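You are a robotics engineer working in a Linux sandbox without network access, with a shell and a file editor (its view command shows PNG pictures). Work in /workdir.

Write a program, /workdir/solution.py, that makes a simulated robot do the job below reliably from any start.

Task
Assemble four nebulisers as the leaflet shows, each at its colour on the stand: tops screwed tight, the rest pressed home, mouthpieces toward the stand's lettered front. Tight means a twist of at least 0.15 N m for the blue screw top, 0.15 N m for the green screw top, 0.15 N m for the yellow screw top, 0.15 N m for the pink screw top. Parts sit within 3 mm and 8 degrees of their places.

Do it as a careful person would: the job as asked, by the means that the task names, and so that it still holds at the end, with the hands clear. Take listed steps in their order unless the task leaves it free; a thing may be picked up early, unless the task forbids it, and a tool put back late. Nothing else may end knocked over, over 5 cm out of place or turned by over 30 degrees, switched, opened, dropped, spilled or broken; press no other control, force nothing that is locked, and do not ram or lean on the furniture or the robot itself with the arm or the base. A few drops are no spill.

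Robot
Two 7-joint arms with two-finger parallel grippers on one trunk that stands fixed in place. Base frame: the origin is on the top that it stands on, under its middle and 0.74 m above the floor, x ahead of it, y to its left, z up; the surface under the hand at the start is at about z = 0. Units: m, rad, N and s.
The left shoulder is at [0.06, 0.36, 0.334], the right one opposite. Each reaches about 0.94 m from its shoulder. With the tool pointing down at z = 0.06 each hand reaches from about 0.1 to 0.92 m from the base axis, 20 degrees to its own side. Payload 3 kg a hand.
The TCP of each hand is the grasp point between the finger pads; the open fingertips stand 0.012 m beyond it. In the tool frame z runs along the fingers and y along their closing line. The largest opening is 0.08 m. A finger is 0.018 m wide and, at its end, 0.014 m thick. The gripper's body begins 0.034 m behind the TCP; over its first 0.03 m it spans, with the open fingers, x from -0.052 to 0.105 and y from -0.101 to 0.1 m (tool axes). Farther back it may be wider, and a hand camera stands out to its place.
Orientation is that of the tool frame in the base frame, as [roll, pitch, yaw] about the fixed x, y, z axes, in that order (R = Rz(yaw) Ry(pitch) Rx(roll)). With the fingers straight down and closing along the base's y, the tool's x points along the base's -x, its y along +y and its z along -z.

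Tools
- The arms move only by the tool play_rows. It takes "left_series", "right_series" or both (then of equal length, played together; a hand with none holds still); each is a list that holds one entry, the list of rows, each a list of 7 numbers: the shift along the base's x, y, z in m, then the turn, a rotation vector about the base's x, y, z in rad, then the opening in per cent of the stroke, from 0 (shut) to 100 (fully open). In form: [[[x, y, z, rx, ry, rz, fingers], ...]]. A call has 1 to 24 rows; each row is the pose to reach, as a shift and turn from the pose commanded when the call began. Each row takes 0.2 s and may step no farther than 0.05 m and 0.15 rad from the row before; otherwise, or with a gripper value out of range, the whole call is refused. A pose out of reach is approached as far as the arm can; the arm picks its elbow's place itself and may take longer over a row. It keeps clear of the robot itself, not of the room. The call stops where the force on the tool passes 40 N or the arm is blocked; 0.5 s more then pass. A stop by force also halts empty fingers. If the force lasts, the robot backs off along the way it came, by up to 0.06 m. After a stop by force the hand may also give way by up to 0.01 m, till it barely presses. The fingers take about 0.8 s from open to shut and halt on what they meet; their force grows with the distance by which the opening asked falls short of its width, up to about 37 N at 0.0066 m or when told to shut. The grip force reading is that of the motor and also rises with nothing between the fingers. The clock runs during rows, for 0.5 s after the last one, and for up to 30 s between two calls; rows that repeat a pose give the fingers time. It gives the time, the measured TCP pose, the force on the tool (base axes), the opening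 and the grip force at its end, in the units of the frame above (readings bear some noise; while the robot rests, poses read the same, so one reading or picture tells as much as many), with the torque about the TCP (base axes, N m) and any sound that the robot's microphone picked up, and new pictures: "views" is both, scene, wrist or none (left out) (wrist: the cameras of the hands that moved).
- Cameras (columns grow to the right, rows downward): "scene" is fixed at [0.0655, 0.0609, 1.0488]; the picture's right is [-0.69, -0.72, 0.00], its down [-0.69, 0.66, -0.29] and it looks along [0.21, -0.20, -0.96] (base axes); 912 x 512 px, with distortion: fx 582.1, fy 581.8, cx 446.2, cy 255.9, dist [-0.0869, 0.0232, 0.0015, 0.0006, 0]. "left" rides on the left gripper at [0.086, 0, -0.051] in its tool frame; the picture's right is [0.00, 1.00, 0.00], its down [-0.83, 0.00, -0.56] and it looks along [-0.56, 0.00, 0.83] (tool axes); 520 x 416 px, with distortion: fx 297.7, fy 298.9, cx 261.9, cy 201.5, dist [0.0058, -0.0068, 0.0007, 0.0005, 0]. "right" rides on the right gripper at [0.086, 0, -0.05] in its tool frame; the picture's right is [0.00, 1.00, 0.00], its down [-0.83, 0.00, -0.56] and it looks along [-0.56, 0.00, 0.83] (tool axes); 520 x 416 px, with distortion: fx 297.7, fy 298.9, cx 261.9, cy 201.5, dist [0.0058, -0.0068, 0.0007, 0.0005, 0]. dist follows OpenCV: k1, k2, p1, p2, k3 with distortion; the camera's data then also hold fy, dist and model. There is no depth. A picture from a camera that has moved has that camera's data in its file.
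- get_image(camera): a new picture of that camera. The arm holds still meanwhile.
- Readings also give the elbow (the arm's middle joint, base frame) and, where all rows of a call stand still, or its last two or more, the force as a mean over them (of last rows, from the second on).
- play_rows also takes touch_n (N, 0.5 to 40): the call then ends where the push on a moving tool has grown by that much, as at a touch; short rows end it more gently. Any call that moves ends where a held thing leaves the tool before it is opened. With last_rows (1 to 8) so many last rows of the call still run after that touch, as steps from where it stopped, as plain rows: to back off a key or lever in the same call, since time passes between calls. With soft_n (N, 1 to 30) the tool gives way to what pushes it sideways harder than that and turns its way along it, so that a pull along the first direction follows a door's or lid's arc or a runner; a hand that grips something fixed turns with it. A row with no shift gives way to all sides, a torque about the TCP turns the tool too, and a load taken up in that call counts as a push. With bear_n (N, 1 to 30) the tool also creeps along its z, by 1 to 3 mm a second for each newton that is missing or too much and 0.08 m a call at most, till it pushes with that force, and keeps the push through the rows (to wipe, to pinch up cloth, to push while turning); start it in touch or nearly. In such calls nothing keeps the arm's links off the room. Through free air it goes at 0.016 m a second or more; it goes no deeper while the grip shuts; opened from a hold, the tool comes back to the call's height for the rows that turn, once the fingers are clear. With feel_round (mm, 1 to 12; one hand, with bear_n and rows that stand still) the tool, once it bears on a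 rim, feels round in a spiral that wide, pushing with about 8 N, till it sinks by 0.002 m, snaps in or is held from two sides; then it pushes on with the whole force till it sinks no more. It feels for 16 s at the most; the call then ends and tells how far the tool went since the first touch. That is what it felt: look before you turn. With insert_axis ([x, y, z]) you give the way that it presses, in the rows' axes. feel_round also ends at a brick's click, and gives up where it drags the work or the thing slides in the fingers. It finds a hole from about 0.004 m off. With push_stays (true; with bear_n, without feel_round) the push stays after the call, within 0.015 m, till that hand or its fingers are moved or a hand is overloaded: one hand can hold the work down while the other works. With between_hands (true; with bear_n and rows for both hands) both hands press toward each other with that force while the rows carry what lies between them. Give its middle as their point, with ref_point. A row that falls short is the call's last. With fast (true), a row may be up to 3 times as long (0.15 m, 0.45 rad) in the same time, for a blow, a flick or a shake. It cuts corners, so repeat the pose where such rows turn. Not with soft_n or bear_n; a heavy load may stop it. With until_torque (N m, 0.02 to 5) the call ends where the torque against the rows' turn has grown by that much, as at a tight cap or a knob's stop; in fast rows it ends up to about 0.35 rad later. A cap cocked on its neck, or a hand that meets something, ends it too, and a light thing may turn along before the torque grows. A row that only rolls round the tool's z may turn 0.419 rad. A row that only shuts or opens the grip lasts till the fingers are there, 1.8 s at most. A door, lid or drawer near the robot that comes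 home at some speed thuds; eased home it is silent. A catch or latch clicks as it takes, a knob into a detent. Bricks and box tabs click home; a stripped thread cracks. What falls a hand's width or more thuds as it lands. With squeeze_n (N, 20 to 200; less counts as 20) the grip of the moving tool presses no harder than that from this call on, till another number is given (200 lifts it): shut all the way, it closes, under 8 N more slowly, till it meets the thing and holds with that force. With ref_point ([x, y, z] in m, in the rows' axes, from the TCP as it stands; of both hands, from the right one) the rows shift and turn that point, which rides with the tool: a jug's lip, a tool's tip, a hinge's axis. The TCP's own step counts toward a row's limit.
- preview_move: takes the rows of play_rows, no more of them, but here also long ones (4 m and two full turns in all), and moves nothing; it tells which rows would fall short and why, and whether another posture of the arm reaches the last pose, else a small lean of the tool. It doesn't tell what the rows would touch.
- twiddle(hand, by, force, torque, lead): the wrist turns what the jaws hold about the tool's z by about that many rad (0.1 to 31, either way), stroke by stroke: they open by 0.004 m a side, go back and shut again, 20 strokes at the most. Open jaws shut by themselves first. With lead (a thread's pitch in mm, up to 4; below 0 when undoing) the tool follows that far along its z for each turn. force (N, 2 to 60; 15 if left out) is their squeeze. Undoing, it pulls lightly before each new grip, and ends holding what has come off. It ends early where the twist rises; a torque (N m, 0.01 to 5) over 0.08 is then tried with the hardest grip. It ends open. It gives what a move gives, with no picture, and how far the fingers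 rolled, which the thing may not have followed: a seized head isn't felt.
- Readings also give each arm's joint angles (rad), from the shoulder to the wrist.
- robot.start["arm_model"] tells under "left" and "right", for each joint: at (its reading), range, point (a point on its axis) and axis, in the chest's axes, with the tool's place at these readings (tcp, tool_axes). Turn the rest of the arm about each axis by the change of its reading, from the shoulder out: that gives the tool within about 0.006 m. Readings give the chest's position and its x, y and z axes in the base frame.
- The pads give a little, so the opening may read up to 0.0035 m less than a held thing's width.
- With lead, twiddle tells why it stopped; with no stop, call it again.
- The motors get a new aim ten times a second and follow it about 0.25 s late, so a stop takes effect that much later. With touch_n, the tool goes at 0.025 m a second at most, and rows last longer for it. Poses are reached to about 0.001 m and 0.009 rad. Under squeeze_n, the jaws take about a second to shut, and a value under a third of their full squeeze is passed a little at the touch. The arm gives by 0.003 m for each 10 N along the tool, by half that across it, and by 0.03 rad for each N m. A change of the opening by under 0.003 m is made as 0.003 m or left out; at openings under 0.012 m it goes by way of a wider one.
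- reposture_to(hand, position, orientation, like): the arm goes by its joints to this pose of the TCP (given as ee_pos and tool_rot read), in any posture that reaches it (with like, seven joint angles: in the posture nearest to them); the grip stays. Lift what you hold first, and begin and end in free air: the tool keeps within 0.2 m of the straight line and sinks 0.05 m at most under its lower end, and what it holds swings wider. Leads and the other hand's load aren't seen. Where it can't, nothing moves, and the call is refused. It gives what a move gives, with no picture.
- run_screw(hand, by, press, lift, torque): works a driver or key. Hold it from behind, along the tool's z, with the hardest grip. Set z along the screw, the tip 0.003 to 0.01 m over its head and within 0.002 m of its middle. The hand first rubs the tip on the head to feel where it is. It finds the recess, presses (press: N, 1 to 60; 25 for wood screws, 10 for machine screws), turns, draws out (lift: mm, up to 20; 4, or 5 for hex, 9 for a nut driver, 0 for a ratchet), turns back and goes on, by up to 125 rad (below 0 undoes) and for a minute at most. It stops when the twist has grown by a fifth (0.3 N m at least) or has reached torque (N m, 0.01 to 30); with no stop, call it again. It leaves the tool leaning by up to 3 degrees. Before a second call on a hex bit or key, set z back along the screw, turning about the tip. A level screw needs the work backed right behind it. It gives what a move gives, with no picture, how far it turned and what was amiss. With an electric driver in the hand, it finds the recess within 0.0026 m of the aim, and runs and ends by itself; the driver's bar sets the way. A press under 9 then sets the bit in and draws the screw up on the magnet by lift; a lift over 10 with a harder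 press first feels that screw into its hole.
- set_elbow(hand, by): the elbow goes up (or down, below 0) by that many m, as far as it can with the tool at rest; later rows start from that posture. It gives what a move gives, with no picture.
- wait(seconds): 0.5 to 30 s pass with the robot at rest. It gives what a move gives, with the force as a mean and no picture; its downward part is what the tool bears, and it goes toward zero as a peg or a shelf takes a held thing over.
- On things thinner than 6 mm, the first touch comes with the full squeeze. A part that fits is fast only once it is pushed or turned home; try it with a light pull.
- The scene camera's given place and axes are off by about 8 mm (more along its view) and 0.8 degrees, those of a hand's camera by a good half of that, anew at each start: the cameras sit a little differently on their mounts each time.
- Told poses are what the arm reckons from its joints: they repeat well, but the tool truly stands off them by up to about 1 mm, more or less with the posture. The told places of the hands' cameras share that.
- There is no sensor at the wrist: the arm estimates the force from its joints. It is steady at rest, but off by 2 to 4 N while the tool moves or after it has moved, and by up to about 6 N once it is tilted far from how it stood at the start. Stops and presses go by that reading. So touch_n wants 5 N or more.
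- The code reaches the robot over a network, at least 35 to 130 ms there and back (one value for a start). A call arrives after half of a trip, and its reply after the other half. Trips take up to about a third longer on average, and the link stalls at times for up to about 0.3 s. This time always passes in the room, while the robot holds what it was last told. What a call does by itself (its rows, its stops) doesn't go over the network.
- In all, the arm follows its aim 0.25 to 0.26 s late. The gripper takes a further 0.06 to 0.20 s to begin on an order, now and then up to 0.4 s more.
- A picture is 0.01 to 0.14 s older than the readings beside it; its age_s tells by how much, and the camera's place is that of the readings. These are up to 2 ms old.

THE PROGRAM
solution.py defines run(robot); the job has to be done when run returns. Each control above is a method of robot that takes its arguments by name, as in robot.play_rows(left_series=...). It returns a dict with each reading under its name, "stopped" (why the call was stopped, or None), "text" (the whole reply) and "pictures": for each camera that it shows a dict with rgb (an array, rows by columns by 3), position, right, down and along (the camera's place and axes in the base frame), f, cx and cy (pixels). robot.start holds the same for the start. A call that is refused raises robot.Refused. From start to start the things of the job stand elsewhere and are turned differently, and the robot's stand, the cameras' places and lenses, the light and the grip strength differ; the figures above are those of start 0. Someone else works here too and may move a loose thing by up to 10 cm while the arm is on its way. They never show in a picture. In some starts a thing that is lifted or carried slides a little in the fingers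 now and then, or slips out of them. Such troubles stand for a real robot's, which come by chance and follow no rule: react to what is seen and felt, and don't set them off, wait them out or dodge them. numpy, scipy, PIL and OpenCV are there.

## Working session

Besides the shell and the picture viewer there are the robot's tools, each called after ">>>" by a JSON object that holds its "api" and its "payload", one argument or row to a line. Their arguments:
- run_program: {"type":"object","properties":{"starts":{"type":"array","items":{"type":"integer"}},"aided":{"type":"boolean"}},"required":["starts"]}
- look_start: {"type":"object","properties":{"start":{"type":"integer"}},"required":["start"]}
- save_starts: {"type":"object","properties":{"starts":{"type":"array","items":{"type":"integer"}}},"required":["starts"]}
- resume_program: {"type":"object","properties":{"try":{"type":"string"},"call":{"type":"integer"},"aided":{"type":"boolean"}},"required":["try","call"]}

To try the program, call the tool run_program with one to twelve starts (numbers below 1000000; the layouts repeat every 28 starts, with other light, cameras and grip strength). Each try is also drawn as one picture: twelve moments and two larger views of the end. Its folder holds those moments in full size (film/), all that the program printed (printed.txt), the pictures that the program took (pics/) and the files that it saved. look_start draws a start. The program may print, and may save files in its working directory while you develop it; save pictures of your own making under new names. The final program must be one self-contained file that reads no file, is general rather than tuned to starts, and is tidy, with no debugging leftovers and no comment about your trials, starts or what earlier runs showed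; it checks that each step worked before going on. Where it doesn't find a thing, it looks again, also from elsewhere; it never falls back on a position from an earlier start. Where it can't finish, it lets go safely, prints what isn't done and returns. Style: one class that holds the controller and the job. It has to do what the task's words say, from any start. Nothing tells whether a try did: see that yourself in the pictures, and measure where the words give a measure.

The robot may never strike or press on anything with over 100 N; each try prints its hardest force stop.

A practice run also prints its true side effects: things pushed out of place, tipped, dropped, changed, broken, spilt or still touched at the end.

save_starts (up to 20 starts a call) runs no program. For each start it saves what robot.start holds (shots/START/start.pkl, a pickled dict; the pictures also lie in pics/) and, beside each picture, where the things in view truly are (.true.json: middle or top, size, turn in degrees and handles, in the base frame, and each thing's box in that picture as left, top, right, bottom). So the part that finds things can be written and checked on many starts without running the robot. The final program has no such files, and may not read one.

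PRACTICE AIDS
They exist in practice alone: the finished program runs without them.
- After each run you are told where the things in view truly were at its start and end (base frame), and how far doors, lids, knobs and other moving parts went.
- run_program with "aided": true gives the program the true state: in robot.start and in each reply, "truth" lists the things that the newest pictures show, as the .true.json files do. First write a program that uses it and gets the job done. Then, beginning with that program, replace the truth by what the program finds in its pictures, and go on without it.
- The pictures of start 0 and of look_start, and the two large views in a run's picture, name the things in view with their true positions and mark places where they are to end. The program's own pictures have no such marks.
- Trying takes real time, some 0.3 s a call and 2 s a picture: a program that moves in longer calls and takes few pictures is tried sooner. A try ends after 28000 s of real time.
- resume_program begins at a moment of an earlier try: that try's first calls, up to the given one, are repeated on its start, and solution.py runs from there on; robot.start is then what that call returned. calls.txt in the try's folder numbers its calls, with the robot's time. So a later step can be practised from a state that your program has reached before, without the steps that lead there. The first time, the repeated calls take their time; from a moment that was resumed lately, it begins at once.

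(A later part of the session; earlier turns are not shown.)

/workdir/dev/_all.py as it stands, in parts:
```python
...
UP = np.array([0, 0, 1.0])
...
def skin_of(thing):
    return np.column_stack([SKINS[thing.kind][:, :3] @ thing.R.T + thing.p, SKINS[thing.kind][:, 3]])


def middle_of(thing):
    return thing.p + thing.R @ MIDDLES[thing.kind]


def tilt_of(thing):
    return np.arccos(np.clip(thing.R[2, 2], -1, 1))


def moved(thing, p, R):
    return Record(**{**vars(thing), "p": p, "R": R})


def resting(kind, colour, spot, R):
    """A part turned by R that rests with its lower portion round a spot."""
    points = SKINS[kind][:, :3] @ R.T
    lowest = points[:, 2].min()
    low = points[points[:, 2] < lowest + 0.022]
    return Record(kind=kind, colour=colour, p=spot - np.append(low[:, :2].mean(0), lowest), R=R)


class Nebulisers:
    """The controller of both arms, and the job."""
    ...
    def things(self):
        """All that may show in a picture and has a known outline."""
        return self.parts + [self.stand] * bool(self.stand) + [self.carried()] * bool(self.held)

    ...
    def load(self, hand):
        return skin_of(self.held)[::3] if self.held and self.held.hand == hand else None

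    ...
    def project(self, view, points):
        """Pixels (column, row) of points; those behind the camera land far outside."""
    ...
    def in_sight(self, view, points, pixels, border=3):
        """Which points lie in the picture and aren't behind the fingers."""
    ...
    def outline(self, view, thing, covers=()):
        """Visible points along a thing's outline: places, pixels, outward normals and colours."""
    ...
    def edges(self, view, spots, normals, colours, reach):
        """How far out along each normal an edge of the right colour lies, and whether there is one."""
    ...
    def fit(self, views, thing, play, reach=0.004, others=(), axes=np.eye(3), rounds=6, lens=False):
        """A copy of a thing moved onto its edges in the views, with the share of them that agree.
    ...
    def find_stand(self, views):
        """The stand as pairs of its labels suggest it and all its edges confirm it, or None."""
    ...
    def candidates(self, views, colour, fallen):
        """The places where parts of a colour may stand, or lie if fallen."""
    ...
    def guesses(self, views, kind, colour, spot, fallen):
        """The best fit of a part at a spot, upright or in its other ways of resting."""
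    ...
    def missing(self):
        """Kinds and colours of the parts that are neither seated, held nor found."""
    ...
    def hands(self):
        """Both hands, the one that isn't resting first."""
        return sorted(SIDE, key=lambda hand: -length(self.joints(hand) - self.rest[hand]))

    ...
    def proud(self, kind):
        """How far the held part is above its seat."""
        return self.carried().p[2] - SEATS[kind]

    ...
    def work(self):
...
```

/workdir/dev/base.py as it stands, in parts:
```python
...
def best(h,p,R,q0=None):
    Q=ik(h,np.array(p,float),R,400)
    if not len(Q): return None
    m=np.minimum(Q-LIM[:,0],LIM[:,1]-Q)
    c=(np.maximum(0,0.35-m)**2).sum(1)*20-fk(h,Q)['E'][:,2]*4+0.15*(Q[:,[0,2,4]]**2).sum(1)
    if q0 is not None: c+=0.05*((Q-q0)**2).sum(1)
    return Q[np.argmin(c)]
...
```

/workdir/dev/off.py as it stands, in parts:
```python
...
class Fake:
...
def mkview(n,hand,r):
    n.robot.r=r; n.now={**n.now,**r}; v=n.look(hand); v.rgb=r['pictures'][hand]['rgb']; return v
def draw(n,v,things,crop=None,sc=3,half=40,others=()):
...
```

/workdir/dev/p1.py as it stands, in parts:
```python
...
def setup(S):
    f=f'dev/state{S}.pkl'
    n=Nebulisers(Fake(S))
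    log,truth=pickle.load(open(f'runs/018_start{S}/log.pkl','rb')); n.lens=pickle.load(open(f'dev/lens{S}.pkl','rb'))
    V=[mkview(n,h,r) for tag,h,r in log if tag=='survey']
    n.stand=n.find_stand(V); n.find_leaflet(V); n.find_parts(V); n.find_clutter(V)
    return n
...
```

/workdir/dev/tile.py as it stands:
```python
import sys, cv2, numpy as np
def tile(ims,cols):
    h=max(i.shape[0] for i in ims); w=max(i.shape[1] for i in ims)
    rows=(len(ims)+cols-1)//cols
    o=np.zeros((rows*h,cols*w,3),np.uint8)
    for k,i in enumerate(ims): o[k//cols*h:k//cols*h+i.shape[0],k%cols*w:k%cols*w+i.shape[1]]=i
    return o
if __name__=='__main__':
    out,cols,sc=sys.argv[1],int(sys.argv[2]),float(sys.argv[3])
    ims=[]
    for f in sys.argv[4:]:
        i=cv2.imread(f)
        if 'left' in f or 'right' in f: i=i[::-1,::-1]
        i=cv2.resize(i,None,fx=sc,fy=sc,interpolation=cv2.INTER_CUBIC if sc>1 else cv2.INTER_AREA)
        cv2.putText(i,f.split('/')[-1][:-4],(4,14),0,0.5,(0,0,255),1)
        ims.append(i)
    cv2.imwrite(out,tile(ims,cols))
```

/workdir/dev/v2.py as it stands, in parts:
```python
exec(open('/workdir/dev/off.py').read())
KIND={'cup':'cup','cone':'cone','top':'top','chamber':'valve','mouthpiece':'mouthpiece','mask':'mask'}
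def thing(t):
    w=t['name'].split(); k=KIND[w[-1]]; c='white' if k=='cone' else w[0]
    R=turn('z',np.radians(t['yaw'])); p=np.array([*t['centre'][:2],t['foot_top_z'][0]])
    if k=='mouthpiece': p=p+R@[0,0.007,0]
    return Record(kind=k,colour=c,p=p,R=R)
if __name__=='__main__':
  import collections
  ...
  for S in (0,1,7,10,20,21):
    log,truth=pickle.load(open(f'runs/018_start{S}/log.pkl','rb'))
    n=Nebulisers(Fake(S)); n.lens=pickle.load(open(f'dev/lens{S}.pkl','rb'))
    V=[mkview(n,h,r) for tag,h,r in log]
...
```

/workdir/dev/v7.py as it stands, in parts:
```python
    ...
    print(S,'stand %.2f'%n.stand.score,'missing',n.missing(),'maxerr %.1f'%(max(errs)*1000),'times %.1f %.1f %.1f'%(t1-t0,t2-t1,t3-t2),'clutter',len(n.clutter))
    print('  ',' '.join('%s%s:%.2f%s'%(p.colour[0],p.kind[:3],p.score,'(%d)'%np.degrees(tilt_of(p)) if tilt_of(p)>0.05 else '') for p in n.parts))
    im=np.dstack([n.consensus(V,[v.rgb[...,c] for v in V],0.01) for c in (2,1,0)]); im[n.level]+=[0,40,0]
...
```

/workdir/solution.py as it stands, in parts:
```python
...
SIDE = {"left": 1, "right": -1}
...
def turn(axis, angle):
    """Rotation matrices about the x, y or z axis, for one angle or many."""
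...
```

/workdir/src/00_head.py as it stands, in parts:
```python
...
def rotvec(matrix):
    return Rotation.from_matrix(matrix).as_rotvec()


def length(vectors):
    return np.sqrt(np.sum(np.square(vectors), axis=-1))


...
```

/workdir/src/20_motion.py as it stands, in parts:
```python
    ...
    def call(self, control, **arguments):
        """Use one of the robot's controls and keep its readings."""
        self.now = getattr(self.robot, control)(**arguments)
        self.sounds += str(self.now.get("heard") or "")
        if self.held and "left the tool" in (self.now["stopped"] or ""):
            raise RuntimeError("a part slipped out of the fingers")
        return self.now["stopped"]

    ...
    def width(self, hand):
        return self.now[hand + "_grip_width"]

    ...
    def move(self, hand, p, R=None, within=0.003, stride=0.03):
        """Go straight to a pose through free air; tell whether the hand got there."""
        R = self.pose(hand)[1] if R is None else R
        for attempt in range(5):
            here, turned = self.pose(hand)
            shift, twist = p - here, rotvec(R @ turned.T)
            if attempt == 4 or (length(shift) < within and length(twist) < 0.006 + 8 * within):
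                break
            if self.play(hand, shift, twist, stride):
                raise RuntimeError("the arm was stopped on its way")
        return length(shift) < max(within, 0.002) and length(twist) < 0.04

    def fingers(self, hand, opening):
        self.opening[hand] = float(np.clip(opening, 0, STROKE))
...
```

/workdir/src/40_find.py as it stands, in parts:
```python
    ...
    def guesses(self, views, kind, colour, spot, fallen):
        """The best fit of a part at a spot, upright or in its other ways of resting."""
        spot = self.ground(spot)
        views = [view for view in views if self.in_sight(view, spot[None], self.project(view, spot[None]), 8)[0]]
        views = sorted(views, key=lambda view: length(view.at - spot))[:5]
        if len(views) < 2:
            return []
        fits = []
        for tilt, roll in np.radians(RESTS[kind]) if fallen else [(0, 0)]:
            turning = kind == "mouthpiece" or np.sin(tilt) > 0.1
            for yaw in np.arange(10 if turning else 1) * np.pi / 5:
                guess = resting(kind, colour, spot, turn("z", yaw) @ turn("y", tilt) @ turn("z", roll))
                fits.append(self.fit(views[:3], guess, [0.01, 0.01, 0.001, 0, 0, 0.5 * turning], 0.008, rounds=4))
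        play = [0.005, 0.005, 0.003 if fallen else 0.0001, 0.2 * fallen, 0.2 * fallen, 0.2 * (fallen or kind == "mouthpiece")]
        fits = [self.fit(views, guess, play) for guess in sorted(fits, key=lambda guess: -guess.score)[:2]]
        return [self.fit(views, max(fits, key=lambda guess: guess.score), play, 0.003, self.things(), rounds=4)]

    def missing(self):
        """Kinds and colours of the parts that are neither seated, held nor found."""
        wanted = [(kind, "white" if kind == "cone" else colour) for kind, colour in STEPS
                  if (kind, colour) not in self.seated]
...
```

```bash
cd /workdir && cat > dev/v9.py <<'E'
exec(open('/workdir/dev/v2.py').read().replace("__name__=='__main__'","0"))
import collections
for S in (0,1,7,10,20,21):
    log,truth=pickle.load(open(f'runs/018_start{S}/log.pkl','rb'))
    n=Nebulisers(Fake(S))
    A=[(tag,mkview(n,h,r)) for tag,h,r in log]; V=[v for tag,v in A if tag=='survey']
    n.stand=n.find_stand(V)
    for h in SIDE:
        vs=[v for tag,v in A if v.hand==h]
        for reach in (0.014,0.002):
            st=n.fit(vs,n.stand,[0.01,0.01,0.0003,0,0,0.05],reach,rounds=8,lens=True); n.stand=moved(st,np.append(st.p[:2],SLAB_TOP),st.R)
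    pickle.dump(n.lens,open(f'dev/lens{S}.pkl','wb'))
    T=[thing(t) for t in truth.values() if t['name'].split()[-1] in KIND and t['tilt']<5]
    res=collections.defaultdict(list)
    for t in T:
        vs=sorted([v for v in V if n.in_sight(v,t.p[None],n.project(v,t.p[None]),15)[0]],key=lambda v:length(v.at-t.p))[:5]
        f=n.fit(vs,t,[0.01,0.01,0.004,0,0,0.3*(t.kind=='mouthpiece')],others=T)
        g=n.fit(vs,t,[0.01,0.01,0.0,0,0,0.3*(t.kind=='mouthpiece')],others=T)
        res[t.kind].append([(f.p-t.p)[2]*1000,f.score,g.score])
    print(S,'%.1f'%(st.p[2]*1000),{k:np.round(np.mean(r,0),2).tolist() for k,r in res.items()})
E
python dev/v9.py
```

```text
0 22.2 {'cone': [-2.58, 0.73, 0.59], 'cup': [-1.98, 0.82, 0.68], 'top': [-2.46, 0.78, 0.63], 'valve': [-3.59, 0.79, 0.49], 'mouthpiece': [-2.2, 0.74, 0.61]}
1 22.0 {'cone': [-1.65, 0.76, 0.68], 'cup': [-0.56, 0.93, 0.9], 'top': [-1.13, 0.85, 0.84], 'valve': [-2.66, 0.77, 0.62], 'mouthpiece': [-0.19, 0.76, 0.76]}
7 22.0 {'cone': [-1.98, 0.77, 0.67], 'cup': [-1.49, 0.92, 0.87], 'top': [-1.68, 0.73, 0.66], 'valve': [-1.34, 0.78, 0.69], 'mouthpiece': [-1.12, 0.8, 0.72]}
10 22.0 {'cone': [-1.97, 0.77, 0.63], 'cup': [-1.14, 0.89, 0.86], 'top': [-1.69, 0.8, 0.7], 'valve': [-3.25, 0.77, 0.54], 'mouthpiece': [-1.11, 0.78, 0.82]}
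20 22.1 {'cone': [-2.74, 0.73, 0.56], 'cup': [-1.56, 0.84, 0.74], 'top': [-1.79, 0.74, 0.64], 'valve': [-1.85, 0.68, 0.6], 'mouthpiece': [-1.69, 0.7, 0.62], 'mask': [-0.96, 0.94, 0.92]}
21 21.9 {'cone': [-1.96, 0.78, 0.75], 'cup': [-1.92, 0.87, 0.76], 'top': [-2.05, 0.78, 0.7], 'valve': [-3.74, 0.74, 0.51], 'mouthpiece': [-1.24, 0.79, 0.75]}
```

```bash
cd /workdir && cat > dev/v10.py <<'E'
exec(open('/workdir/dev/v2.py').read().replace("__name__=='__main__'","0"))
import collections
for S in (0,7,20,21):
    log,truth=pickle.load(open(f'runs/018_start{S}/log.pkl','rb'))
    n=Nebulisers(Fake(S)); n.lens=pickle.load(open(f'dev/lens{S}.pkl','rb'))
    A=[(tag,mkview(n,h,r)) for tag,h,r in log]; V=[v for tag,v in A if tag=='survey']
    st=n.find_stand(V); C=[v for tag,v in A if tag=='cal']
    st=n.fit(C,st,[0.01,0.01,0.003,0,0,0.05],0.004); s2=n.fit(V,st,[0.01,0.01,0.003,0,0,0.05],0.002)
    # radial residuals
    rr=[];mm=[]
    for v in C:
        f=n.fit([v],st,[0.002,0.002,0.002,0,0,0.0],0.002); _,sp,no,co=n.outline(v,f); m,ok=n.edges(v,sp,no,co,2)
        d=sp-v.middle; r=length(d); c=(d*no).sum(1)/r; k=ok&(abs(c)>0.7); rr+=list(r[k]); mm+=list(((m-n.lens[v.hand][9])/c)[k])
    rr,mm=np.array(rr),np.array(mm)
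    print(S,'z cal %.1f survey %.1f'%(st.p[2]*1000,s2.p[2]*1000),'radial',np.array([np.mean(mm[(rr>a)&(rr<a+50)]) for a in range(0,300,50)]))
    T=[thing(t) for t in truth.values() if t['name'].split()[-1] in KIND and t['tilt']<5]
    out=[]
    for t in T:
        if t.kind not in('cup','cone'): continue
        for v in V:
            if n.in_sight(v,t.p[None],n.project(v,t.p[None]),25)[0]:
                f=n.fit([v],t,[0.01,0.01,0,0,0,0],others=T); d=(t.p-v.at)[:2]
                out.append((length(d),(f.p-t.p)[:2]@d/length(d)*1000,t.kind=='cup'))
    out=np.array(out)
    for k in (1,0): o=out[out[:,2]==k]; print('   ',k,np.array([np.mean(o[(o[:,0]>a)&(o[:,0]<a+0.07),1]) for a in (0,.07,.14,.21)]))
E
python dev/v10.py 2>&1 | grep -v "Warn\|ret = \|return _m"
```

```text
0 z cal 22.3 survey 20.2 radial [ 0.03 -0.01  0.02 -0.08  0.11  0.09]
    1 [-0.54 -0.65 -1.08 -1.77]
    0 [-1.07 -0.96 -1.38 -1.42]
7 z cal 22.0 survey 19.8 radial [ 0.   -0.03 -0.01  0.04  0.23 -0.14]
    1 [  nan -0.95 -0.83 -1.31]
    0 [  nan -0.44 -1.57 -2.01]
20 z cal 22.2 survey 21.3 radial [-0.02  0.01  0.03  0.03 -0.04 -0.21]
    1 [ 0.4  -0.79 -0.91 -1.37]
    0 [-0.37 -0.88 -1.14 -2.1 ]
21 z cal 22.0 survey 20.6 radial [ 0.06 -0.04 -0.04 -0.02  0.18 -0.07]
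    1 [  nan -0.24 -1.54 -1.6 ]
    0 [-2.09 -0.57 -1.19  0.56]
```

```bash
cd /workdir && cat > dev/v11.py <<'E'
exec(open('/workdir/dev/off.py').read())
for S in (0,7):
    log,truth=pickle.load(open(f'runs/018_start{S}/log.pkl','rb'))
    n=Nebulisers(Fake(S))
    A=[(tag,mkview(n,h,r)) for tag,h,r in log]; V=[v for tag,v in A if tag=='survey']
    n.stand=n.find_stand(V)
    for h in SIDE:
        vs=[v for tag,v in A if v.hand==h]
        for reach in (0.014,0.002,0.002):
            st=n.fit(vs,n.stand,[0.01,0.01,0.0003,0,0,0.05],reach,rounds=8,lens=True); n.stand=st
        L=n.lens[h]; print(S,h,st.p*1000,L[:3]*1000,np.degrees(L[3:6]),L[6]*100,L[7:])
        for v in vs:
            o=v.offset; v.offset=np.zeros(3); f=n.fit([v],st,[0.003,0.003,0.005,0,0,0],0.002)
            if f.seen>40: print('   ',np.round(v.at,2),f.seen,o*1000,(f.p-st.p)*1000,'%.2f'%f.bias)
E
python dev/v11.py
```

```text
0 left [ 235.59 -191.44   22.27] [0.89 2.95 9.95] [-0.14  0.04 -0.24] 0.28743068604328603 [ 0.36 -0.57 -0.03]
    [ 0.3  -0.03  0.36] 196 [-0.05 -0.83  0.03] [0.3  1.58 1.66] 0.01
    [ 0.32 -0.2   0.18] 237 [-0.03  0.08  0.1 ] [ 0.   -0.06 -0.17] 0.03
    [ 0.29 -0.12  0.18] 386 [0.13 0.13 0.04] [-0.14 -0.13 -0.06] 0.00
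    [ 0.17 -0.13  0.18] 237 [ 0.31  0.46 -0.18] [-0.37 -0.45  0.32] -0.05
    [ 0.23 -0.28  0.18] 331 [-0.04  0.03  0.1 ] [ 0.05 -0.01 -0.12] 0.02
    [ 0.24 -0.2   0.24] 267 [-0.32  0.15 -0.23] [ 0.32 -0.17  0.35] -0.05
0 right [ 235.03 -190.97   22.59] [-1.58 -1.92 10.49] [ 0.31  0.47 -0.33] 0.31359485905513534 [-0.16 -0.1  -0.11]
    [ 0.42 -0.27  0.36] 116 [-0.43 -0.01  0.2 ] [ 2.17 -0.82  1.23] 0.02
    [ 0.22 -0.27  0.36] 197 [ 0.02  0.8  -0.05] [-0.06 -1.32  1.38] 0.00
    [ 0.3  -0.07  0.36] 196 [-0.49 -0.81  0.01] [0.72 1.14 1.01] -0.00
    [ 0.32 -0.19  0.18] 239 [0.27 0.01 0.07] [-0.31  0.01 -0.15] 0.01
    [ 0.29 -0.12  0.18] 388 [ 0.43 -0.05 -0.07] [-0.44  0.05  0.07] 0.00
    [ 0.17 -0.14  0.18] 242 [ 0.3  -0.25  0.01] [-0.36  0.27  0.11] -0.07
    [ 0.18 -0.26  0.18] 338 [ 0.03 -0.04 -0.03] [-0.03  0.04  0.02] 0.02
    [ 0.24 -0.18  0.24] 309 [-0.31  0.28 -0.31] [ 0.33 -0.3   0.41] -0.01
    [ 0.24 -0.2   0.24] 286 [0.17 0.06 0.02] [-0.18 -0.07  0.02] -0.04
7 left [277.9  -50.56  22.42] [-2.17 -2.92 -1.76] [-0.68  0.03  0.11] 0.10944583507228195 [-0.85  0.66 -0.12]
    [0.22 0.17 0.36] 123 [ 0.61 -0.43  0.27] [-0.97  2.97  3.09] -0.04
    [ 0.3  -0.03  0.36] 188 [-0.24 -0.09 -0.18] [0.47 0.14 1.66] -0.03
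    [0.25 0.03 0.18] 219 [ 0.13  0.22 -0.1 ] [-0.13 -0.19  0.18] -0.05
    [ 0.19 -0.02  0.18] 379 [-0.05  0.16 -0.02] [ 0.05 -0.16  0.03] 0.01
    [ 0.3  -0.13  0.18] 237 [-0.02 -0.13  0.04] [ 0.01  0.14 -0.07] -0.00
    [ 0.36 -0.08  0.18] 310 [0.02 0.08 0.1 ] [-0.04 -0.08 -0.14] 0.01
    [ 0.26 -0.05  0.24] 288 [-0.1  -0.03 -0.18] [0.11 0.03 0.23] 0.04
    [ 0.29 -0.04  0.24] 252 [-0.09  0.25 -0.27] [ 0.13 -0.28  0.5 ] -0.04
7 right [277.22 -50.53  22.22] [ 0.95 -3.76 -5.22] [ 0.07  0.27 -0.19] 0.32810747891136866 [-0.52  0.62 -0.13]
    [ 0.22 -0.27  0.36] 69 [0.27 0.42 0.16] [-0.56 -2.2   2.66] 0.01
    [ 0.3  -0.07  0.36] 188 [-0.35 -0.18 -0.22] [0.54 0.2  1.33] 0.01
    [0.25 0.03 0.18] 218 [-0.08 -0.11 -0.09] [0.08 0.17 0.22] -0.05
    [ 0.19 -0.02  0.18] 377 [0.02 0.07 0.05] [-0.02 -0.08 -0.07] 0.02
    [ 0.25 -0.13  0.18] 218 [-0.08  0.21  0.11] [ 0.08 -0.24 -0.09] -0.03
    [ 0.36 -0.08  0.18] 308 [ 0.09 -0.25  0.12] [-0.12  0.26 -0.17] 0.02
    [ 0.27 -0.05  0.24] 286 [-0.03 -0.29 -0.13] [0.03 0.31 0.2 ] -0.02
    [ 0.28 -0.05  0.24] 254 [ 0.43  0.04 -0.06] [-0.44 -0.05  0.07] -0.03
```

```bash
cd /workdir && python - <<'E'
exec(open('/workdir/dev/off.py').read())
log,truth=pickle.load(open(f'runs/018_start7/log.pkl','rb'))
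n=Nebulisers(Fake(7))
for tag,h,r in log[:11]:
    v=mkview(n,h,r); print(tag,(v.at-v.p)@v.R*1000,np.degrees(rotvec(v.R.T@v.axes)),r['pictures'][h]['age_s'])
s=open('/workdir/src/40_find.py').read()
s=s.replace("play = [0.005, 0.005, 0.003 if fallen else 0.0001,","play = [0.005, 0.005, 0.003,")
s=s.replace('''        return [self.fit(views, max(fits, key=lambda guess: guess.score), play, 0.003, self.things(), rounds=4)]
''','''        best = self.fit(views, max(fits, key=lambda guess: guess.score), play, 0.003, self.things(), rounds=4)
        sunk = spot[2] - skin_of(best)[:, 2].min()
        best.p = best.p + sunk * UP
        return [best] if abs(sunk) < 0.008 else []
''')
open('/workdir/src/40_find.py','w').write(s)
E
(python dev/p1.py 0 1 7 > /tmp/a.txt 2>&1 & python dev/p1.py 10 20 21 > /tmp/b.txt 2>&1; wait; cat /tmp/a.txt /tmp/b.txt | tr '|' '\n' | grep -E "VIA|FAIL|\[|c[5-9]|c1[0-9]|rror|line")
```

```text
survey [ 88.37   0.18 -52.25] [-26.81 -26.74  87.08] 0.024
survey [ 88.28   0.22 -51.97] [-26.88 -26.86  87.08] 0.031
survey [ 87.84   0.35 -51.66] [-26.84 -26.82  87.02] 0.024
survey [ 88.26   0.6  -52.41] [-26.71 -26.79  87.16] 0.021
survey [ 88.03   0.6  -52.13] [-26.76 -26.87  87.09] 0.037
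cal [ 87.82   0.61 -52.02] [-26.83 -26.84  87.11] 0.045
cal [ 87.73   0.45 -52.2 ] [-26.87 -26.71  87.  ] 0.023
cal [ 87.98   0.43 -52.12] [-26.77 -26.81  87.08] 0.027
cal [ 88.12   0.24 -52.  ] [-26.84 -26.66  86.96] 0.025
cal [ 87.74   0.49 -52.24] [-26.83 -26.78  87.11] 0.039
cal [ 87.9    0.65 -51.96] [-26.94 -26.75  87.01] 0.028
0 [] bcup l -0>-0 c1+1 0s 
 ptop l -11>-11 c5+1 1s 
1 [] bcup l -0>-0 c2+1 1s 
 ytop l -0>0 c5+1 1s 
 gmou(VIA 0.33,0.54 t12) l 49>-28 c4+8 6s 
7 [] bcup r 0>-0 c1+1 0s 
 pcon r -20>-20 c8+2 1s 
 gmou(VIA 0.33,-0.54 t0) r 26>26 c7+0 0s 
10 [] bcup l -0>-0 c2+1 1s 
 ycon l -20>-20 c5+2 1s 
 ytop l -11>-11 c5+1 2s 
 gmou(VIA 0.35,0.53 t86) l 14>14 c5+1 1s 
 gmou(VIA 0.39,-0.09 t4) l 53>-28 c3+4 10s 
20 [] bcup r 0>-0 c1+1 0s 
 pcup l -20>-20 c5+1 1s 
  File "/workdir/dev/p1.py", line 31, in <module>
  File "/workdir/dev/p1.py", line 15, in dry
    parts=sorted([p for p in n.parts if (p.kind,p.colour)==(kind,place.colour)],key=lambda part: length(part.p - place.p) + tilt_of(part)); part=parts[0]
IndexError: list index out of range
```

```bash
cd /workdir && cat > dev/p3.py <<'E'
exec(open('/workdir/dev/p1.py').read().replace("__name__=='__main__'","0"))
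for S in (20,21):
    n=setup(S); print(S,n.missing(),' '.join('%s%s:%.2f%s'%(p.colour[0],p.kind[:3],p.score,'(%d)'%np.degrees(tilt_of(p)) if tilt_of(p)>0.05 else '') for p in n.parts))
    log,truth=pickle.load(open(f'runs/018_start{S}/log.pkl','rb'))
    V=[mkview(n,h,r) for tag,h,r in log if tag=='survey']
    for k,c in n.missing():
        for sp in n.candidates(V,c,False): print(k,c,sp*1000,[(g.score,g.p*1000) for g in n.guesses(V,k,c,sp,False)])
E
python dev/p3.py
```

```text
20 [] ycup:0.93 ymas:0.93 bcup:0.87 gcup:0.84 pcup:0.84 pmas:0.80 ytop:0.78 pval:0.77 btop:0.76 ptop:0.73 bmou:0.72 gval:0.72 yval:0.71 bval:0.70 gmou:0.69 gtop:0.68 wcon:0.79 wcon:0.76 wcon:0.74 wcon:0.67
21 [('mask', 'yellow')] ycup:0.98 bcup:0.97 pmas:0.96 ytop:0.88 btop:0.87 bmou:0.83 pcup:0.83 ptop:0.80 bval:0.79 gcup:0.78 gval:0.78 gmou:0.77 pval:0.74 yval:0.72 gtop:0.72 wcon:0.86 wcon:0.83 wcon:0.79 wcon:0.73
mask yellow [ 441. -357.    0.] [(np.float64(0.1566265060240964), array([ 431.53, -355.57,    3.  ]))]
```

```bash
cd /workdir && python - <<'E'
s=open('/workdir/src/40_find.py').read()
a=s.index('        fits = []\n        for tilt, roll'); b=s.index('        sunk =')
s=s[:a]+'''        fits = []
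        for tilt, roll in np.radians(RESTS[kind]) if fallen else [(0, 0)]:
            turning = kind == "mouthpiece" or np.sin(tilt) > 0.1
            for yaw in YAWS[::2] if turning else YAWS[::6]:
                start = spot + (not turning) * turn("z", yaw) @ [0.005, 0, 0]
                guess = resting(kind, colour, start, turn("z", yaw) @ turn("y", tilt) @ turn("z", roll))
                fits.append(self.fit(views[:3], guess, [0.01, 0.01, 0.001, 0, 0, 0.5 * turning], 0.008, rounds=4))
        play = [0.005, 0.005, 0.003, 0.2 * fallen, 0.2 * fallen, 0.2 * (fallen or kind == "mouthpiece")]
        for keep, reach, others in ((3, 0.006, ()), (1, 0.003, self.things())):
            fits = [self.fit(views, guess, play, reach, others)
                    for guess in sorted(fits, key=lambda guess: -guess.score)[:keep]]
        best = fits[0]
'''+s[b:]
open('/workdir/src/40_find.py','w').write(s)
s=open('/workdir/src/20_motion.py').read()
s=s.replace('''                        raise RuntimeError("the arm was stopped on its way")
                return True
''','''                        raise RuntimeError("the arm was stopped on its way")
                self.call("wait", seconds=0.5)
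                return True
''')
open('/workdir/src/20_motion.py','w').write(s)
E
time python dev/p3.py
cat > dev/wrap.py <<'E'


# ---- DEV WRAPPER ----
import pickle as _pk, time as _tm, traceback as _tb
np.set_printoptions(precision=1, suppress=True, linewidth=220)
_F = open('trace.txt', 'w')
def _L(n, *a):
    print('%4d %6.1f' % (n.robot.count, n.now['time']), *a, file=_F, flush=True)
class _Robot:
    def __init__(s, r): s.r = r; s.start = r.start; s.Refused = r.Refused; s.count = 0; s.pics = []; s.truth = {}
    def __getattr__(s, name):
        def f(**k):
            s.count += 1
            out = getattr(s.r, name)(**k)
            if name == 'get_image':
                s.pics.append((s.count, s.n.tag, k['camera'], {**{a: b for a, b in s.n.now.items() if a not in ('pictures', 'truth', 'text')}, **out}))
                s.truth = out.get('truth', [])
            elif out.get('stopped') or out.get('heard') or name == 'twiddle' or 'bear_n' in k:
                h = k.get('hand') or [x for x in SIDE if x + '_series' in k][0] if name != 'wait' else s.n.hands()[0]
                print('%4d %6.1f' % (s.count, out['time']), '   >', name, h[0], [x for x in k if x not in ('hand', 'views', 'position', 'like', 'orientation', 'insert_axis') and 'series' not in x][:2], np.array(out[h + '_ee_pos']) * 1000, 'F', out[h + '_contact_force'], 'w', out[h + '_grip_width'], 'q7 %.2f' % out[h + '_joint angles'][6],
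                      {x: str(out[x])[:110] for x in out if out[x] and not any(x.startswith(y) for y in ('left', 'right', 'chest', 'text', 'pictures', 'truth', 'time'))}, file=_F, flush=True)
            return out
        return f
def _d(x):
    if isinstance(x, Record):
        if hasattr(x, 'take'): return 'way %s lean %.2f cost %.1f+%.1f take %s put %s' % (x.held.hand, x.held.lean, x.take.cost, x.put.cost, x.take.p * 1000, x.put.p * 1000)
        if hasattr(x, 'kind'): return '%s %s %s tilt %.1f yaw %.1f sc %.2f/%d' % (x.colour, x.kind, x.p * 1000, np.degrees(tilt_of(x)), np.degrees(np.arctan2(x.R[1, 0], x.R[0, 0])), getattr(x, 'score', 0), getattr(x, 'seen', 0))
        return '.'
    if isinstance(x, (list, tuple, partial)) : return '.'
    return str(x)
def _wrap(name):
    g = getattr(Nebulisers, name)
    def f(n, *a, **k):
        if name == 'fit_part': n.tag = '%s %s' % a; _L(n, '==', n.tag)
        if name == 'take_stock': n.tag = 'stock'
        t = _tm.process_time(); r = g(n, *a, **k); t = _tm.process_time() - t
        if name == 'take_stock':
            _L(n, 'stock cpu %.0f' % t, _d(n.stand), 'missing', n.missing(), {h: np.r_[n.lens[h][:3] * 1000, np.degrees(n.lens[h][3:6]), n.lens[h][6] * 100, n.lens[h][7:]] for h in SIDE}, ' '.join('%s%s:%.2f%s' % (p.colour[0], p.kind[:3], p.score, '(%d)' % np.degrees(tilt_of(p)) if tilt_of(p) > 0.05 else '') for p in n.parts))
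        elif name == 'sight_stand': _L(n, ' ', name, r, _d(n.stand))
        elif name == 'insert': _L(n, ' ', name, r, 'proud %.1f' % (1000 * n.proud(a[0])))
        elif name == 'press': _L(n, ' ', name, r, 'proud %.1f' % (1000 * n.proud(n.held.kind)))
        elif name == 'pick_up': _L(n, ' ', name, r, _d(n.held) if r else '', 'w %.4f' % n.width(a[1].held.hand))
        elif name != 'fit_part': _L(n, ' ', name, _d(r), 'cpu %.0f' % t if t > 3 else '')
        if name in ('refit', 'sighted'):
            for q in n.robot.truth:
                if length(middle_of(r) - q['centre']) < 0.008: _L(n, '      truth', q['name'], np.array(q['centre']) * 1000, q['foot_top_z'], q['yaw'], q['tilt'])
        return r
    setattr(Nebulisers, name, f)
for _m in ('fit_part', 'take_stock', 'way', 'refit', 'in_hand', 'pick_up', 'sight_stand', 'sight_place', 'insert', 'press', 'tighten', 'sighted'):
    if hasattr(Nebulisers, _m): _wrap(_m)
_print = print
def run(robot):
    global print
    r = _Robot(robot); n = Nebulisers(r); r.n = n; n.tag = ''
    def print(*a, **k):
        if 'file' in k: return _print(*a, **k)
        _L(n, '!!', *a); _print(int(n.now['time']), *a)
    try:
        _setup(n)
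        n.work()
    except Exception:
        _L(n, _tb.format_exc()); _print(_tb.format_exc()[-600:])
    finally:
        _pk.dump((r.pics, n.lens), open('log.pkl', 'wb'))
def _setup(n): pass
E
cat > build.sh <<'E'
#!/bin/bash
# usage: build.sh [dev [extra.py]]
cd /workdir
cat src/*.py > solution.py
if [ "$1" = dev ]; then cat dev/wrap.py $2 >> solution.py; fi
python -m py_compile solution.py && wc -l solution.py
E
chmod +x build.sh && ./build.sh dev
```

```text
20 [] ymas:0.93 ycup:0.93 bcup:0.86 pcup:0.85 gcup:0.84 pmas:0.80 ytop:0.78 pval:0.78 btop:0.77 ptop:0.73 gval:0.72 bmou:0.72 yval:0.71 gmou:0.69 bval:0.69 gtop:0.68 wcon:0.80 wcon:0.77 wcon:0.74 wcon:0.61
21 [] ycup:0.98 bcup:0.97 pmas:0.96 ymas:0.93 ytop:0.88 btop:0.86 bmou:0.83 pcup:0.83 ptop:0.81 bval:0.79 gval:0.79 gcup:0.79 gmou:0.77 pval:0.74 yval:0.72 gtop:0.72 wcon:0.85 wcon:0.84 wcon:0.79 wcon:0.74
1480 solution.py
real	0m25.257s
user	0m25.168s
sys	0m0.296s
```

>>> {"api": "run_program", "payload": {
  "starts": [1,7],
  "aided": true
}}

```text
start 1: the program ran to its end; ended at 559 s after 402 calls; force stops 0; side effects: none; picture: runs/020_start1/film.png
truly, at the start (base frame, m): nebuliser stand middle [0.277, 0.06, 0.017], turned -88.0 degrees; jet cone middle [0.193, -0.297, 0.019], turned -142.0 degrees; jet cone middle [0.28, 0.455, 0.023], turned -90.0 degrees; jet cone middle [0.355, -0.355, 0.023], turned -90.0 degrees; jet cone middle [0.355, 0.335, 0.023], turned -90.0 degrees; blue nebuliser cup middle [0.355, 0.395, 0.025], turned -90.0 degrees; blue screw top middle [0.43, 0.395, 0.024], turned -90.0 degrees; blue valve chamber middle [0.43, -0.175, 0.024], turned -90.0 degrees; blue mouthpiece middle [0.273, 0.335, 0.03], turned -90.0 degrees; green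 nebuliser cup middle [0.355, -0.235, 0.025], turned -90.0 degrees; green screw top middle [0.43, -0.295, 0.024], turned -90.0 degrees; green valve chamber middle [0.355, 0.275, 0.024], turned -90.0 degrees; green mouthpiece middle [0.268, -0.174, 0.017], turned 43.0 degrees; yellow nebuliser cup middle [0.43, 0.335, 0.025], turned -90.0 degrees; yellow screw top middle [0.28, 0.395, 0.024], turned -90.0 degrees; yellow valve chamber middle [0.355, -0.175, 0.024], turned -90.0 degrees
truly, at the end (base frame, m): nebuliser stand middle [0.277, 0.06, 0.017], turned -88.0 degrees; jet cone middle [0.193, -0.297, 0.019], turned -142.0 degrees; jet cone middle [0.28, 0.455, 0.023], turned -90.0 degrees; jet cone middle [0.355, -0.355, 0.023], turned -90.0 degrees; jet cone middle [0.355, 0.335, 0.023], turned -90.0 degrees; blue nebuliser cup middle [0.355, 0.395, 0.025], turned -90.0 degrees; blue screw top middle [0.43, 0.395, 0.024], turned -90.0 degrees; blue valve chamber middle [0.43, -0.175, 0.024], turned -90.0 degrees; blue mouthpiece middle [0.273, 0.335, 0.03], turned -90.0 degrees; green nebuliser cup middle [0.355, -0.235, 0.025], turned -90.0 degrees; green screw top middle [0.43, -0.295, 0.024], turned -90.0 degrees; green valve chamber middle [0.355, 0.275, 0.024], turned -90.0 degrees; green mouthpiece middle [0.268, -0.174, 0.017], turned 43.0 degrees; yellow nebuliser cup middle [0.43, 0.335, 0.025], turned -90.0 degrees; yellow screw top middle [0.28, 0.395, 0.024], turned -90.0 degrees; yellow valve chamber middle [0.355, -0.175, 0.024], turned -90.0 degrees
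130 blue cup: there is no clear way for the arm
190 blue cup: there is no clear way for the arm
250 blue cup: there is no clear way for the arm
312 blue cup: there is no clear way for the arm
372 blue cup: there is no clear way for the arm
431 blue cup: there is no clear way for the arm
492 blue cup: there is no clear way for the arm
554 blue cup: there is no clear way for the arm
558 not done: the cup of the blue nebuliser
558 not done: the cup of the green nebuliser
558 not done: the cup of the yellow nebuliser
558 not done: the cup of the pink nebuliser
558 not done: the cone of the blue nebuliser
558 not done: the cone of the green nebuliser
558 not done: the cone of the yellow nebuliser
558 not done: the cone of the pink nebuliser
558 not done: the top of the blue nebuliser
558 not done: the top of the green nebuliser
558 not done: the top of the yellow nebuliser
558 not done: the top of the pink nebuliser
558 not done: the valve of the blue nebuliser
558 not done: the valve of the green nebuliser
558 not done: the valve of the yellow nebuliser
558 not done: the valve of the pink nebuliser
558 not done: the mouthpiece of the blue nebuliser
558 not done: the mouthpiece of the green nebuliser
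558 not done: the mask of the yellow nebuliser
558 not done: the mask of the pink nebuliser

start 7: the program ran to its end; ended at 722 s after 502 calls; force stops 0; side effects: none; picture: runs/020_start7/film.png
truly, at the start (base frame, m): nebuliser stand middle [0.275, -0.05, 0.017], turned -90.0 degrees; jet cone middle [0.114, -0.463, 0.019], turned -170.0 degrees; jet cone middle [0.263, 0.37, 0.023], turned -88.0 degrees; jet cone middle [0.355, -0.455, 0.023], turned -90.0 degrees; jet cone middle [0.342, 0.252, 0.023], turned -88.0 degrees; blue nebuliser cup middle [0.34, 0.312, 0.025], turned -88.0 degrees; blue screw top middle [0.415, 0.315, 0.024], turned -88.0 degrees; blue valve chamber middle [0.43, -0.275, 0.024], turned -90.0 degrees; blue mouthpiece middle [0.259, 0.249, 0.03], turned -88.0 degrees; green nebuliser cup middle [0.355, -0.335, 0.025], turned -90.0 degrees; green screw top middle [0.43, -0.395, 0.024], turned -90.0 degrees; green valve chamber middle [0.344, 0.192, 0.024], turned -88.0 degrees; green mouthpiece middle [0.273, -0.275, 0.03], turned -90.0 degrees; yellow nebuliser cup middle [0.417, 0.255, 0.025], turned -88.0 degrees; yellow screw top middle [0.265, 0.31, 0.024], turned -88.0 degrees; yellow valve chamber middle [0.355, -0.275, 0.024], turned -90.0 degrees
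truly, at the end (base frame, m): nebuliser stand middle [0.275, -0.05, 0.017], turned -90.0 degrees; jet cone middle [0.114, -0.463, 0.019], turned -170.0 degrees; jet cone middle [0.263, 0.37, 0.023], turned -88.0 degrees; jet cone middle [0.355, -0.455, 0.023], turned -90.0 degrees; jet cone middle [0.342, 0.252, 0.023], turned -88.0 degrees; blue nebuliser cup middle [0.277, 0.064, 0.043], turned -88.0 degrees; blue screw top middle [0.415, 0.315, 0.024], turned -88.0 degrees; blue valve chamber middle [0.43, -0.275, 0.024], turned -90.0 degrees; blue mouthpiece middle [0.259, 0.249, 0.03], turned -88.0 degrees; green nebuliser cup middle [0.277, -0.012, 0.043], turned -90.0 degrees; green screw top middle [0.43, -0.395, 0.024], turned -90.0 degrees; green valve chamber middle [0.344, 0.192, 0.024], turned -88.0 degrees; green mouthpiece middle [0.273, -0.275, 0.03], turned -90.0 degrees; yellow nebuliser cup middle [0.277, -0.088, 0.043], turned 1.0 degrees; yellow screw top middle [0.265, 0.31, 0.024], turned -88.0 degrees; yellow valve chamber middle [0.355, -0.275, 0.024], turned -90.0 degrees
249 pink cup: there is no clear way for the arm
318 pink cup: there is no clear way for the arm
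379 pink cup: there is no clear way for the arm
444 pink cup: there is no clear way for the arm
512 pink cup: there is no clear way for the arm
580 pink cup: there is no clear way for the arm
648 pink cup: there is no clear way for the arm
715 pink cup: there is no clear way for the arm
721 not done: the cup of the pink nebuliser
721 not done: the cone of the blue nebuliser
721 not done: the cone of the green nebuliser
721 not done: the cone of the yellow nebuliser
721 not done: the cone of the pink nebuliser
721 not done: the top of the blue nebuliser
721 not done: the top of the green nebuliser
721 not done: the top of the yellow nebuliser
721 not done: the top of the pink nebuliser
721 not done: the valve of the blue nebuliser
721 not done: the valve of the green nebuliser
721 not done: the valve of the yellow nebuliser
721 not done: the valve of the pink nebuliser
721 not done: the mouthpiece of the blue nebuliser
721 not done: the mouthpiece of the green nebuliser
721 not done: the mask of the yellow nebuliser
721 not done: the mask of the pink nebuliser
```

```bash
cd /workdir && head -60 runs/020_start7/trace.txt | cut -c1-230; head -8 runs/020_start1/trace.txt | cut -c1-200; sed -n 60,75p runs/020_start1/calls.txt | cut -c1-200
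```

```text
  80  109.1 stock cpu 19 None stand [277.5 -50.6  21.9] tilt 0.0 yaw -90.2 sc 0.92/571 missing [] {'left': array([-2.4, -3.1, -0.7, -0.4,  0.1,  0.1, -0.2, -1.1, -0.9, -0.1]), 'right': array([ 1. , -4. , -4.6,  0.2,  0.3, -0.2,  0
  80  109.1 == cup blue
  80  109.1   way way right lean 0.00 cost 1.1+0.6 take [340.2 312.   33. ] put [277.9  61.9  52.9] 
  88  140.3   refit blue cup [339.7 311.7   2.4] tilt 0.0 yaw -90.0 sc 0.86/120 
  88  140.3       truth blue nebuliser cup [340. 312.  25.] [0.004, 0.045] -88.0 0
  88  140.3   refit blue cup [339.7 311.7   2.4] tilt 0.0 yaw -90.0 sc 0.86/120 
  88  140.3       truth blue nebuliser cup [340. 312.  25.] [0.004, 0.045] -88.0 0
  90  141.8   refit blue cup [339.4 311.9   1.6] tilt 0.0 yaw -90.0 sc 0.82/120 
  90  141.8       truth blue nebuliser cup [340. 312.  25.] [0.004, 0.045] -88.0 0
  90  141.8   refit blue cup [339.1 312.5   1.1] tilt 0.0 yaw -90.0 sc 0.84/240 
  90  141.8       truth blue nebuliser cup [340. 312.  25.] [0.004, 0.045] -88.0 0
  97  149.4   in_hand blue cup [-0.1  0.1 30.6] tilt 178.6 yaw 29.7 sc 0.54/111 
  98  150.9   pick_up True blue cup [-0.1  0.1 30.2] tilt 179.7 yaw 29.7 sc 0.88/249 w 0.0360
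 101  154.4   in_hand blue cup [-0.2  0.1 30.3] tilt 178.6 yaw 29.7 sc 0.81/107 
 101  154.4   sight_stand True None stand [277.4 -49.1  21.2] tilt 0.0 yaw -90.1 sc 0.97/184
 101  154.4   sight_place blue cup [277.5  63.3  21.2] tilt 0.0 yaw -90.1 sc 0.00/0 
 103  155.5   in_hand blue cup [ 0.6  0.1 30. ] tilt 179.2 yaw 29.7 sc 0.77/108 
 103  155.5   sight_stand True None stand [277.3 -49.   20.7] tilt 0.0 yaw -90.1 sc 0.98/364
 103  155.5   sight_place blue cup [277.4  63.6  20.6] tilt 0.0 yaw -90.1 sc 0.00/0 
 104  157.0   insert True proud -1.4
 105  160.2    > play_rows r ['bear_n', 'soft_n'] [276.8  64.4  49.4] F [-2.2, -2.5, 28.2] w 0.036 q7 -0.73 {'heard': 'snap'}
 105  160.2   press True proud -2.8
 110  165.4   sight_stand True None stand [277.1 -49.2  21.2] tilt 0.0 yaw -90.0 sc 0.84/206
 110  165.4   sight_place blue cup [277.2  63.4  21.2] tilt 0.0 yaw -90.0 sc 0.00/0 
 110  165.4   sighted blue cup [276.9  63.6  20.2] tilt 1.0 yaw -90.0 sc 0.95/108 
 110  165.4       truth blue nebuliser cup [277.  64.  43.] [0.022, 0.063] -88.0 0
 110  165.4 == cup green
 110  165.4   way way left lean 0.00 cost 1.2+0.6 take [ 354.5 -334.2   33. ] put [277.1 -11.7  52.2] 
 118  179.8   refit green cup [ 354.8 -336.7    2.1] tilt 0.0 yaw -90.0 sc 0.82/120 
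 118  179.8       truth green nebuliser cup [ 355. -335.   25.] [0.004, 0.045] -90.0 0
 118  179.8   refit green cup [ 354.8 -336.7    2.1] tilt 0.0 yaw -90.0 sc 0.82/120 
 118  179.8       truth green nebuliser cup [ 355. -335.   25.] [0.004, 0.045] -90.0 0
 120  181.1   refit green cup [ 354.1 -338.     1.2] tilt 0.0 yaw -90.0 sc 0.73/120 
 120  181.1       truth green nebuliser cup [ 355. -335.   25.] [0.004, 0.045] -90.0 0
 120  181.1   refit green cup [ 354.6 -336.9    2. ] tilt 0.0 yaw -90.0 sc 0.79/240 
 120  181.1       truth green nebuliser cup [ 355. -335.   25.] [0.004, 0.045] -90.0 0
 127  188.6   in_hand green cup [-0.2  0.2 31.1] tilt 177.4 yaw 149.5 sc 0.62/120 
 128  190.1   pick_up True green cup [ 0.3  0.1 30.5] tilt 179.8 yaw 149.5 sc 0.94/149 w 0.0360
 131  194.2   in_hand green cup [-0.2  0.  30.8] tilt 177.8 yaw 149.5 sc 0.82/120 
 131  194.2   sight_stand True None stand [277.3 -50.4  20.9] tilt 0.0 yaw -89.9 sc 0.80/215
 131  194.2   sight_place green cup [277.3 -13.2  20.9] tilt 0.0 yaw -89.9 sc 0.00/0 
 133  195.6   in_hand green cup [ 0.6  0.1 30.4] tilt 178.7 yaw 149.5 sc 0.71/120 
 133  195.6   sight_stand True None stand [276.5 -50.3  19.8] tilt 0.0 yaw -90.2 sc 0.75/402
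 133  195.6   sight_place green cup [276.7 -13.7  19.9] tilt 0.0 yaw -90.2 sc 0.00/0 
 135  198.5    > play_rows l ['touch_n'] [276.8 -14.2  51.3] F [-0.7, 1.1, 3.2] w 0.036 q7 -0.89 {'stopped': 'stopped in row 4 (left hand): the force on the tool changed by as much as was asked; the commanded pose now li', 'stoppe
 135  198.5   insert True proud -0.5
 136  201.7    > play_rows l ['bear_n', 'soft_n'] [276.3 -14.3  50.1] F [-1.8, 4.5, 29.3] w 0.036 q7 -0.88 {'heard': 'snap'}
 136  201.7   press True proud -1.7
 141  206.9   sight_stand True None stand [276.5 -50.1  19.8] tilt 0.0 yaw -90.1 sc 0.68/304
 141  206.9   sight_place green cup [276.4 -13.5  19.8] tilt 0.0 yaw -90.1 sc 0.00/0 
 141  206.9   sighted green cup [276.8 -13.4  19.5] tilt 1.4 yaw -90.1 sc 0.90/108 
 141  206.9       truth green nebuliser cup [277. -12.  43.] [0.022, 0.063] -90.0 0
 141  206.9 == cup yellow
 141  206.9   way way left lean 0.00 cost 0.6+0.5 take [417.2 254.5  33. ] put [276.4 -87.6  50.8] 
 145  213.7   refit yellow cup [417.6 254.7   2.5] tilt 0.0 yaw 180.0 sc 0.88/120 
 145  213.7       truth yellow nebuliser cup [417. 255.  25.] [0.004, 0.045] -88.0 0
 145  213.7   refit yellow cup [417.6 254.7   2.5] tilt 0.0 yaw 180.0 sc 0.88/120 
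 145  213.7       truth yellow nebuliser cup [417. 255.  25.] [0.004, 0.045] -88.0 0
 147  215.0   refit yellow cup [417.5 254.7   2.1] tilt 0.0 yaw 180.0 sc 0.82/120 
 147  215.0       truth yellow nebuliser cup [417. 255.  25.] [0.004, 0.045] -88.0 0
  81  109.0 stock cpu 15 None stand [279.5  59.6  22.1] tilt 0.0 yaw -87.7 sc 0.94/813 missing [] {'left': array([ 1.1,  0.2,  6. , -0.6,  0. ,  0.1,  0.2, -0.1, -0.4, -0.2]), 'right': array([ 3.8, -4
  81  109.0 == cup blue
  81  109.0   way way left lean 0.00 cost 2.1+1.4 take [355.5 392.9  33. ] put [275.  172.   53.1] 
  90  130.7 !! blue cup: there is no clear way for the arm
 126  172.1 stock cpu 13 None stand [279.2  59.5  21.2] tilt 0.0 yaw -87.7 sc 0.89/705 missing [] {'left': array([ 1.1,  0.2,  6. , -0.6,  0. ,  0.1,  0.2, -0.1, -0.4, -0.2]), 'right': array([ 3.8, -4
 126  172.1 == cup blue
 126  172.1   way way left lean 0.00 cost 2.2+1.4 take [355.7 393.3  33. ] put [274.7 171.9  52.2] 
 134  190.9 !! blue cup: there is no clear way for the arm
60 75.8 s reposture_to
61 77.3 s reposture_to
62 78.3 s wait
63 82.5 s reposture_to
64 83.9 s reposture_to
65 85.0 s wait
66 85.0 s get_image
67 91.3 s reposture_to
68 92.4 s wait
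69 92.4 s get_image
70 94.5 s reposture_to
71 95.6 s wait
72 95.7 s get_image
73 98.6 s reposture_to
74 99.7 s wait
75 99.7 s get_image
```

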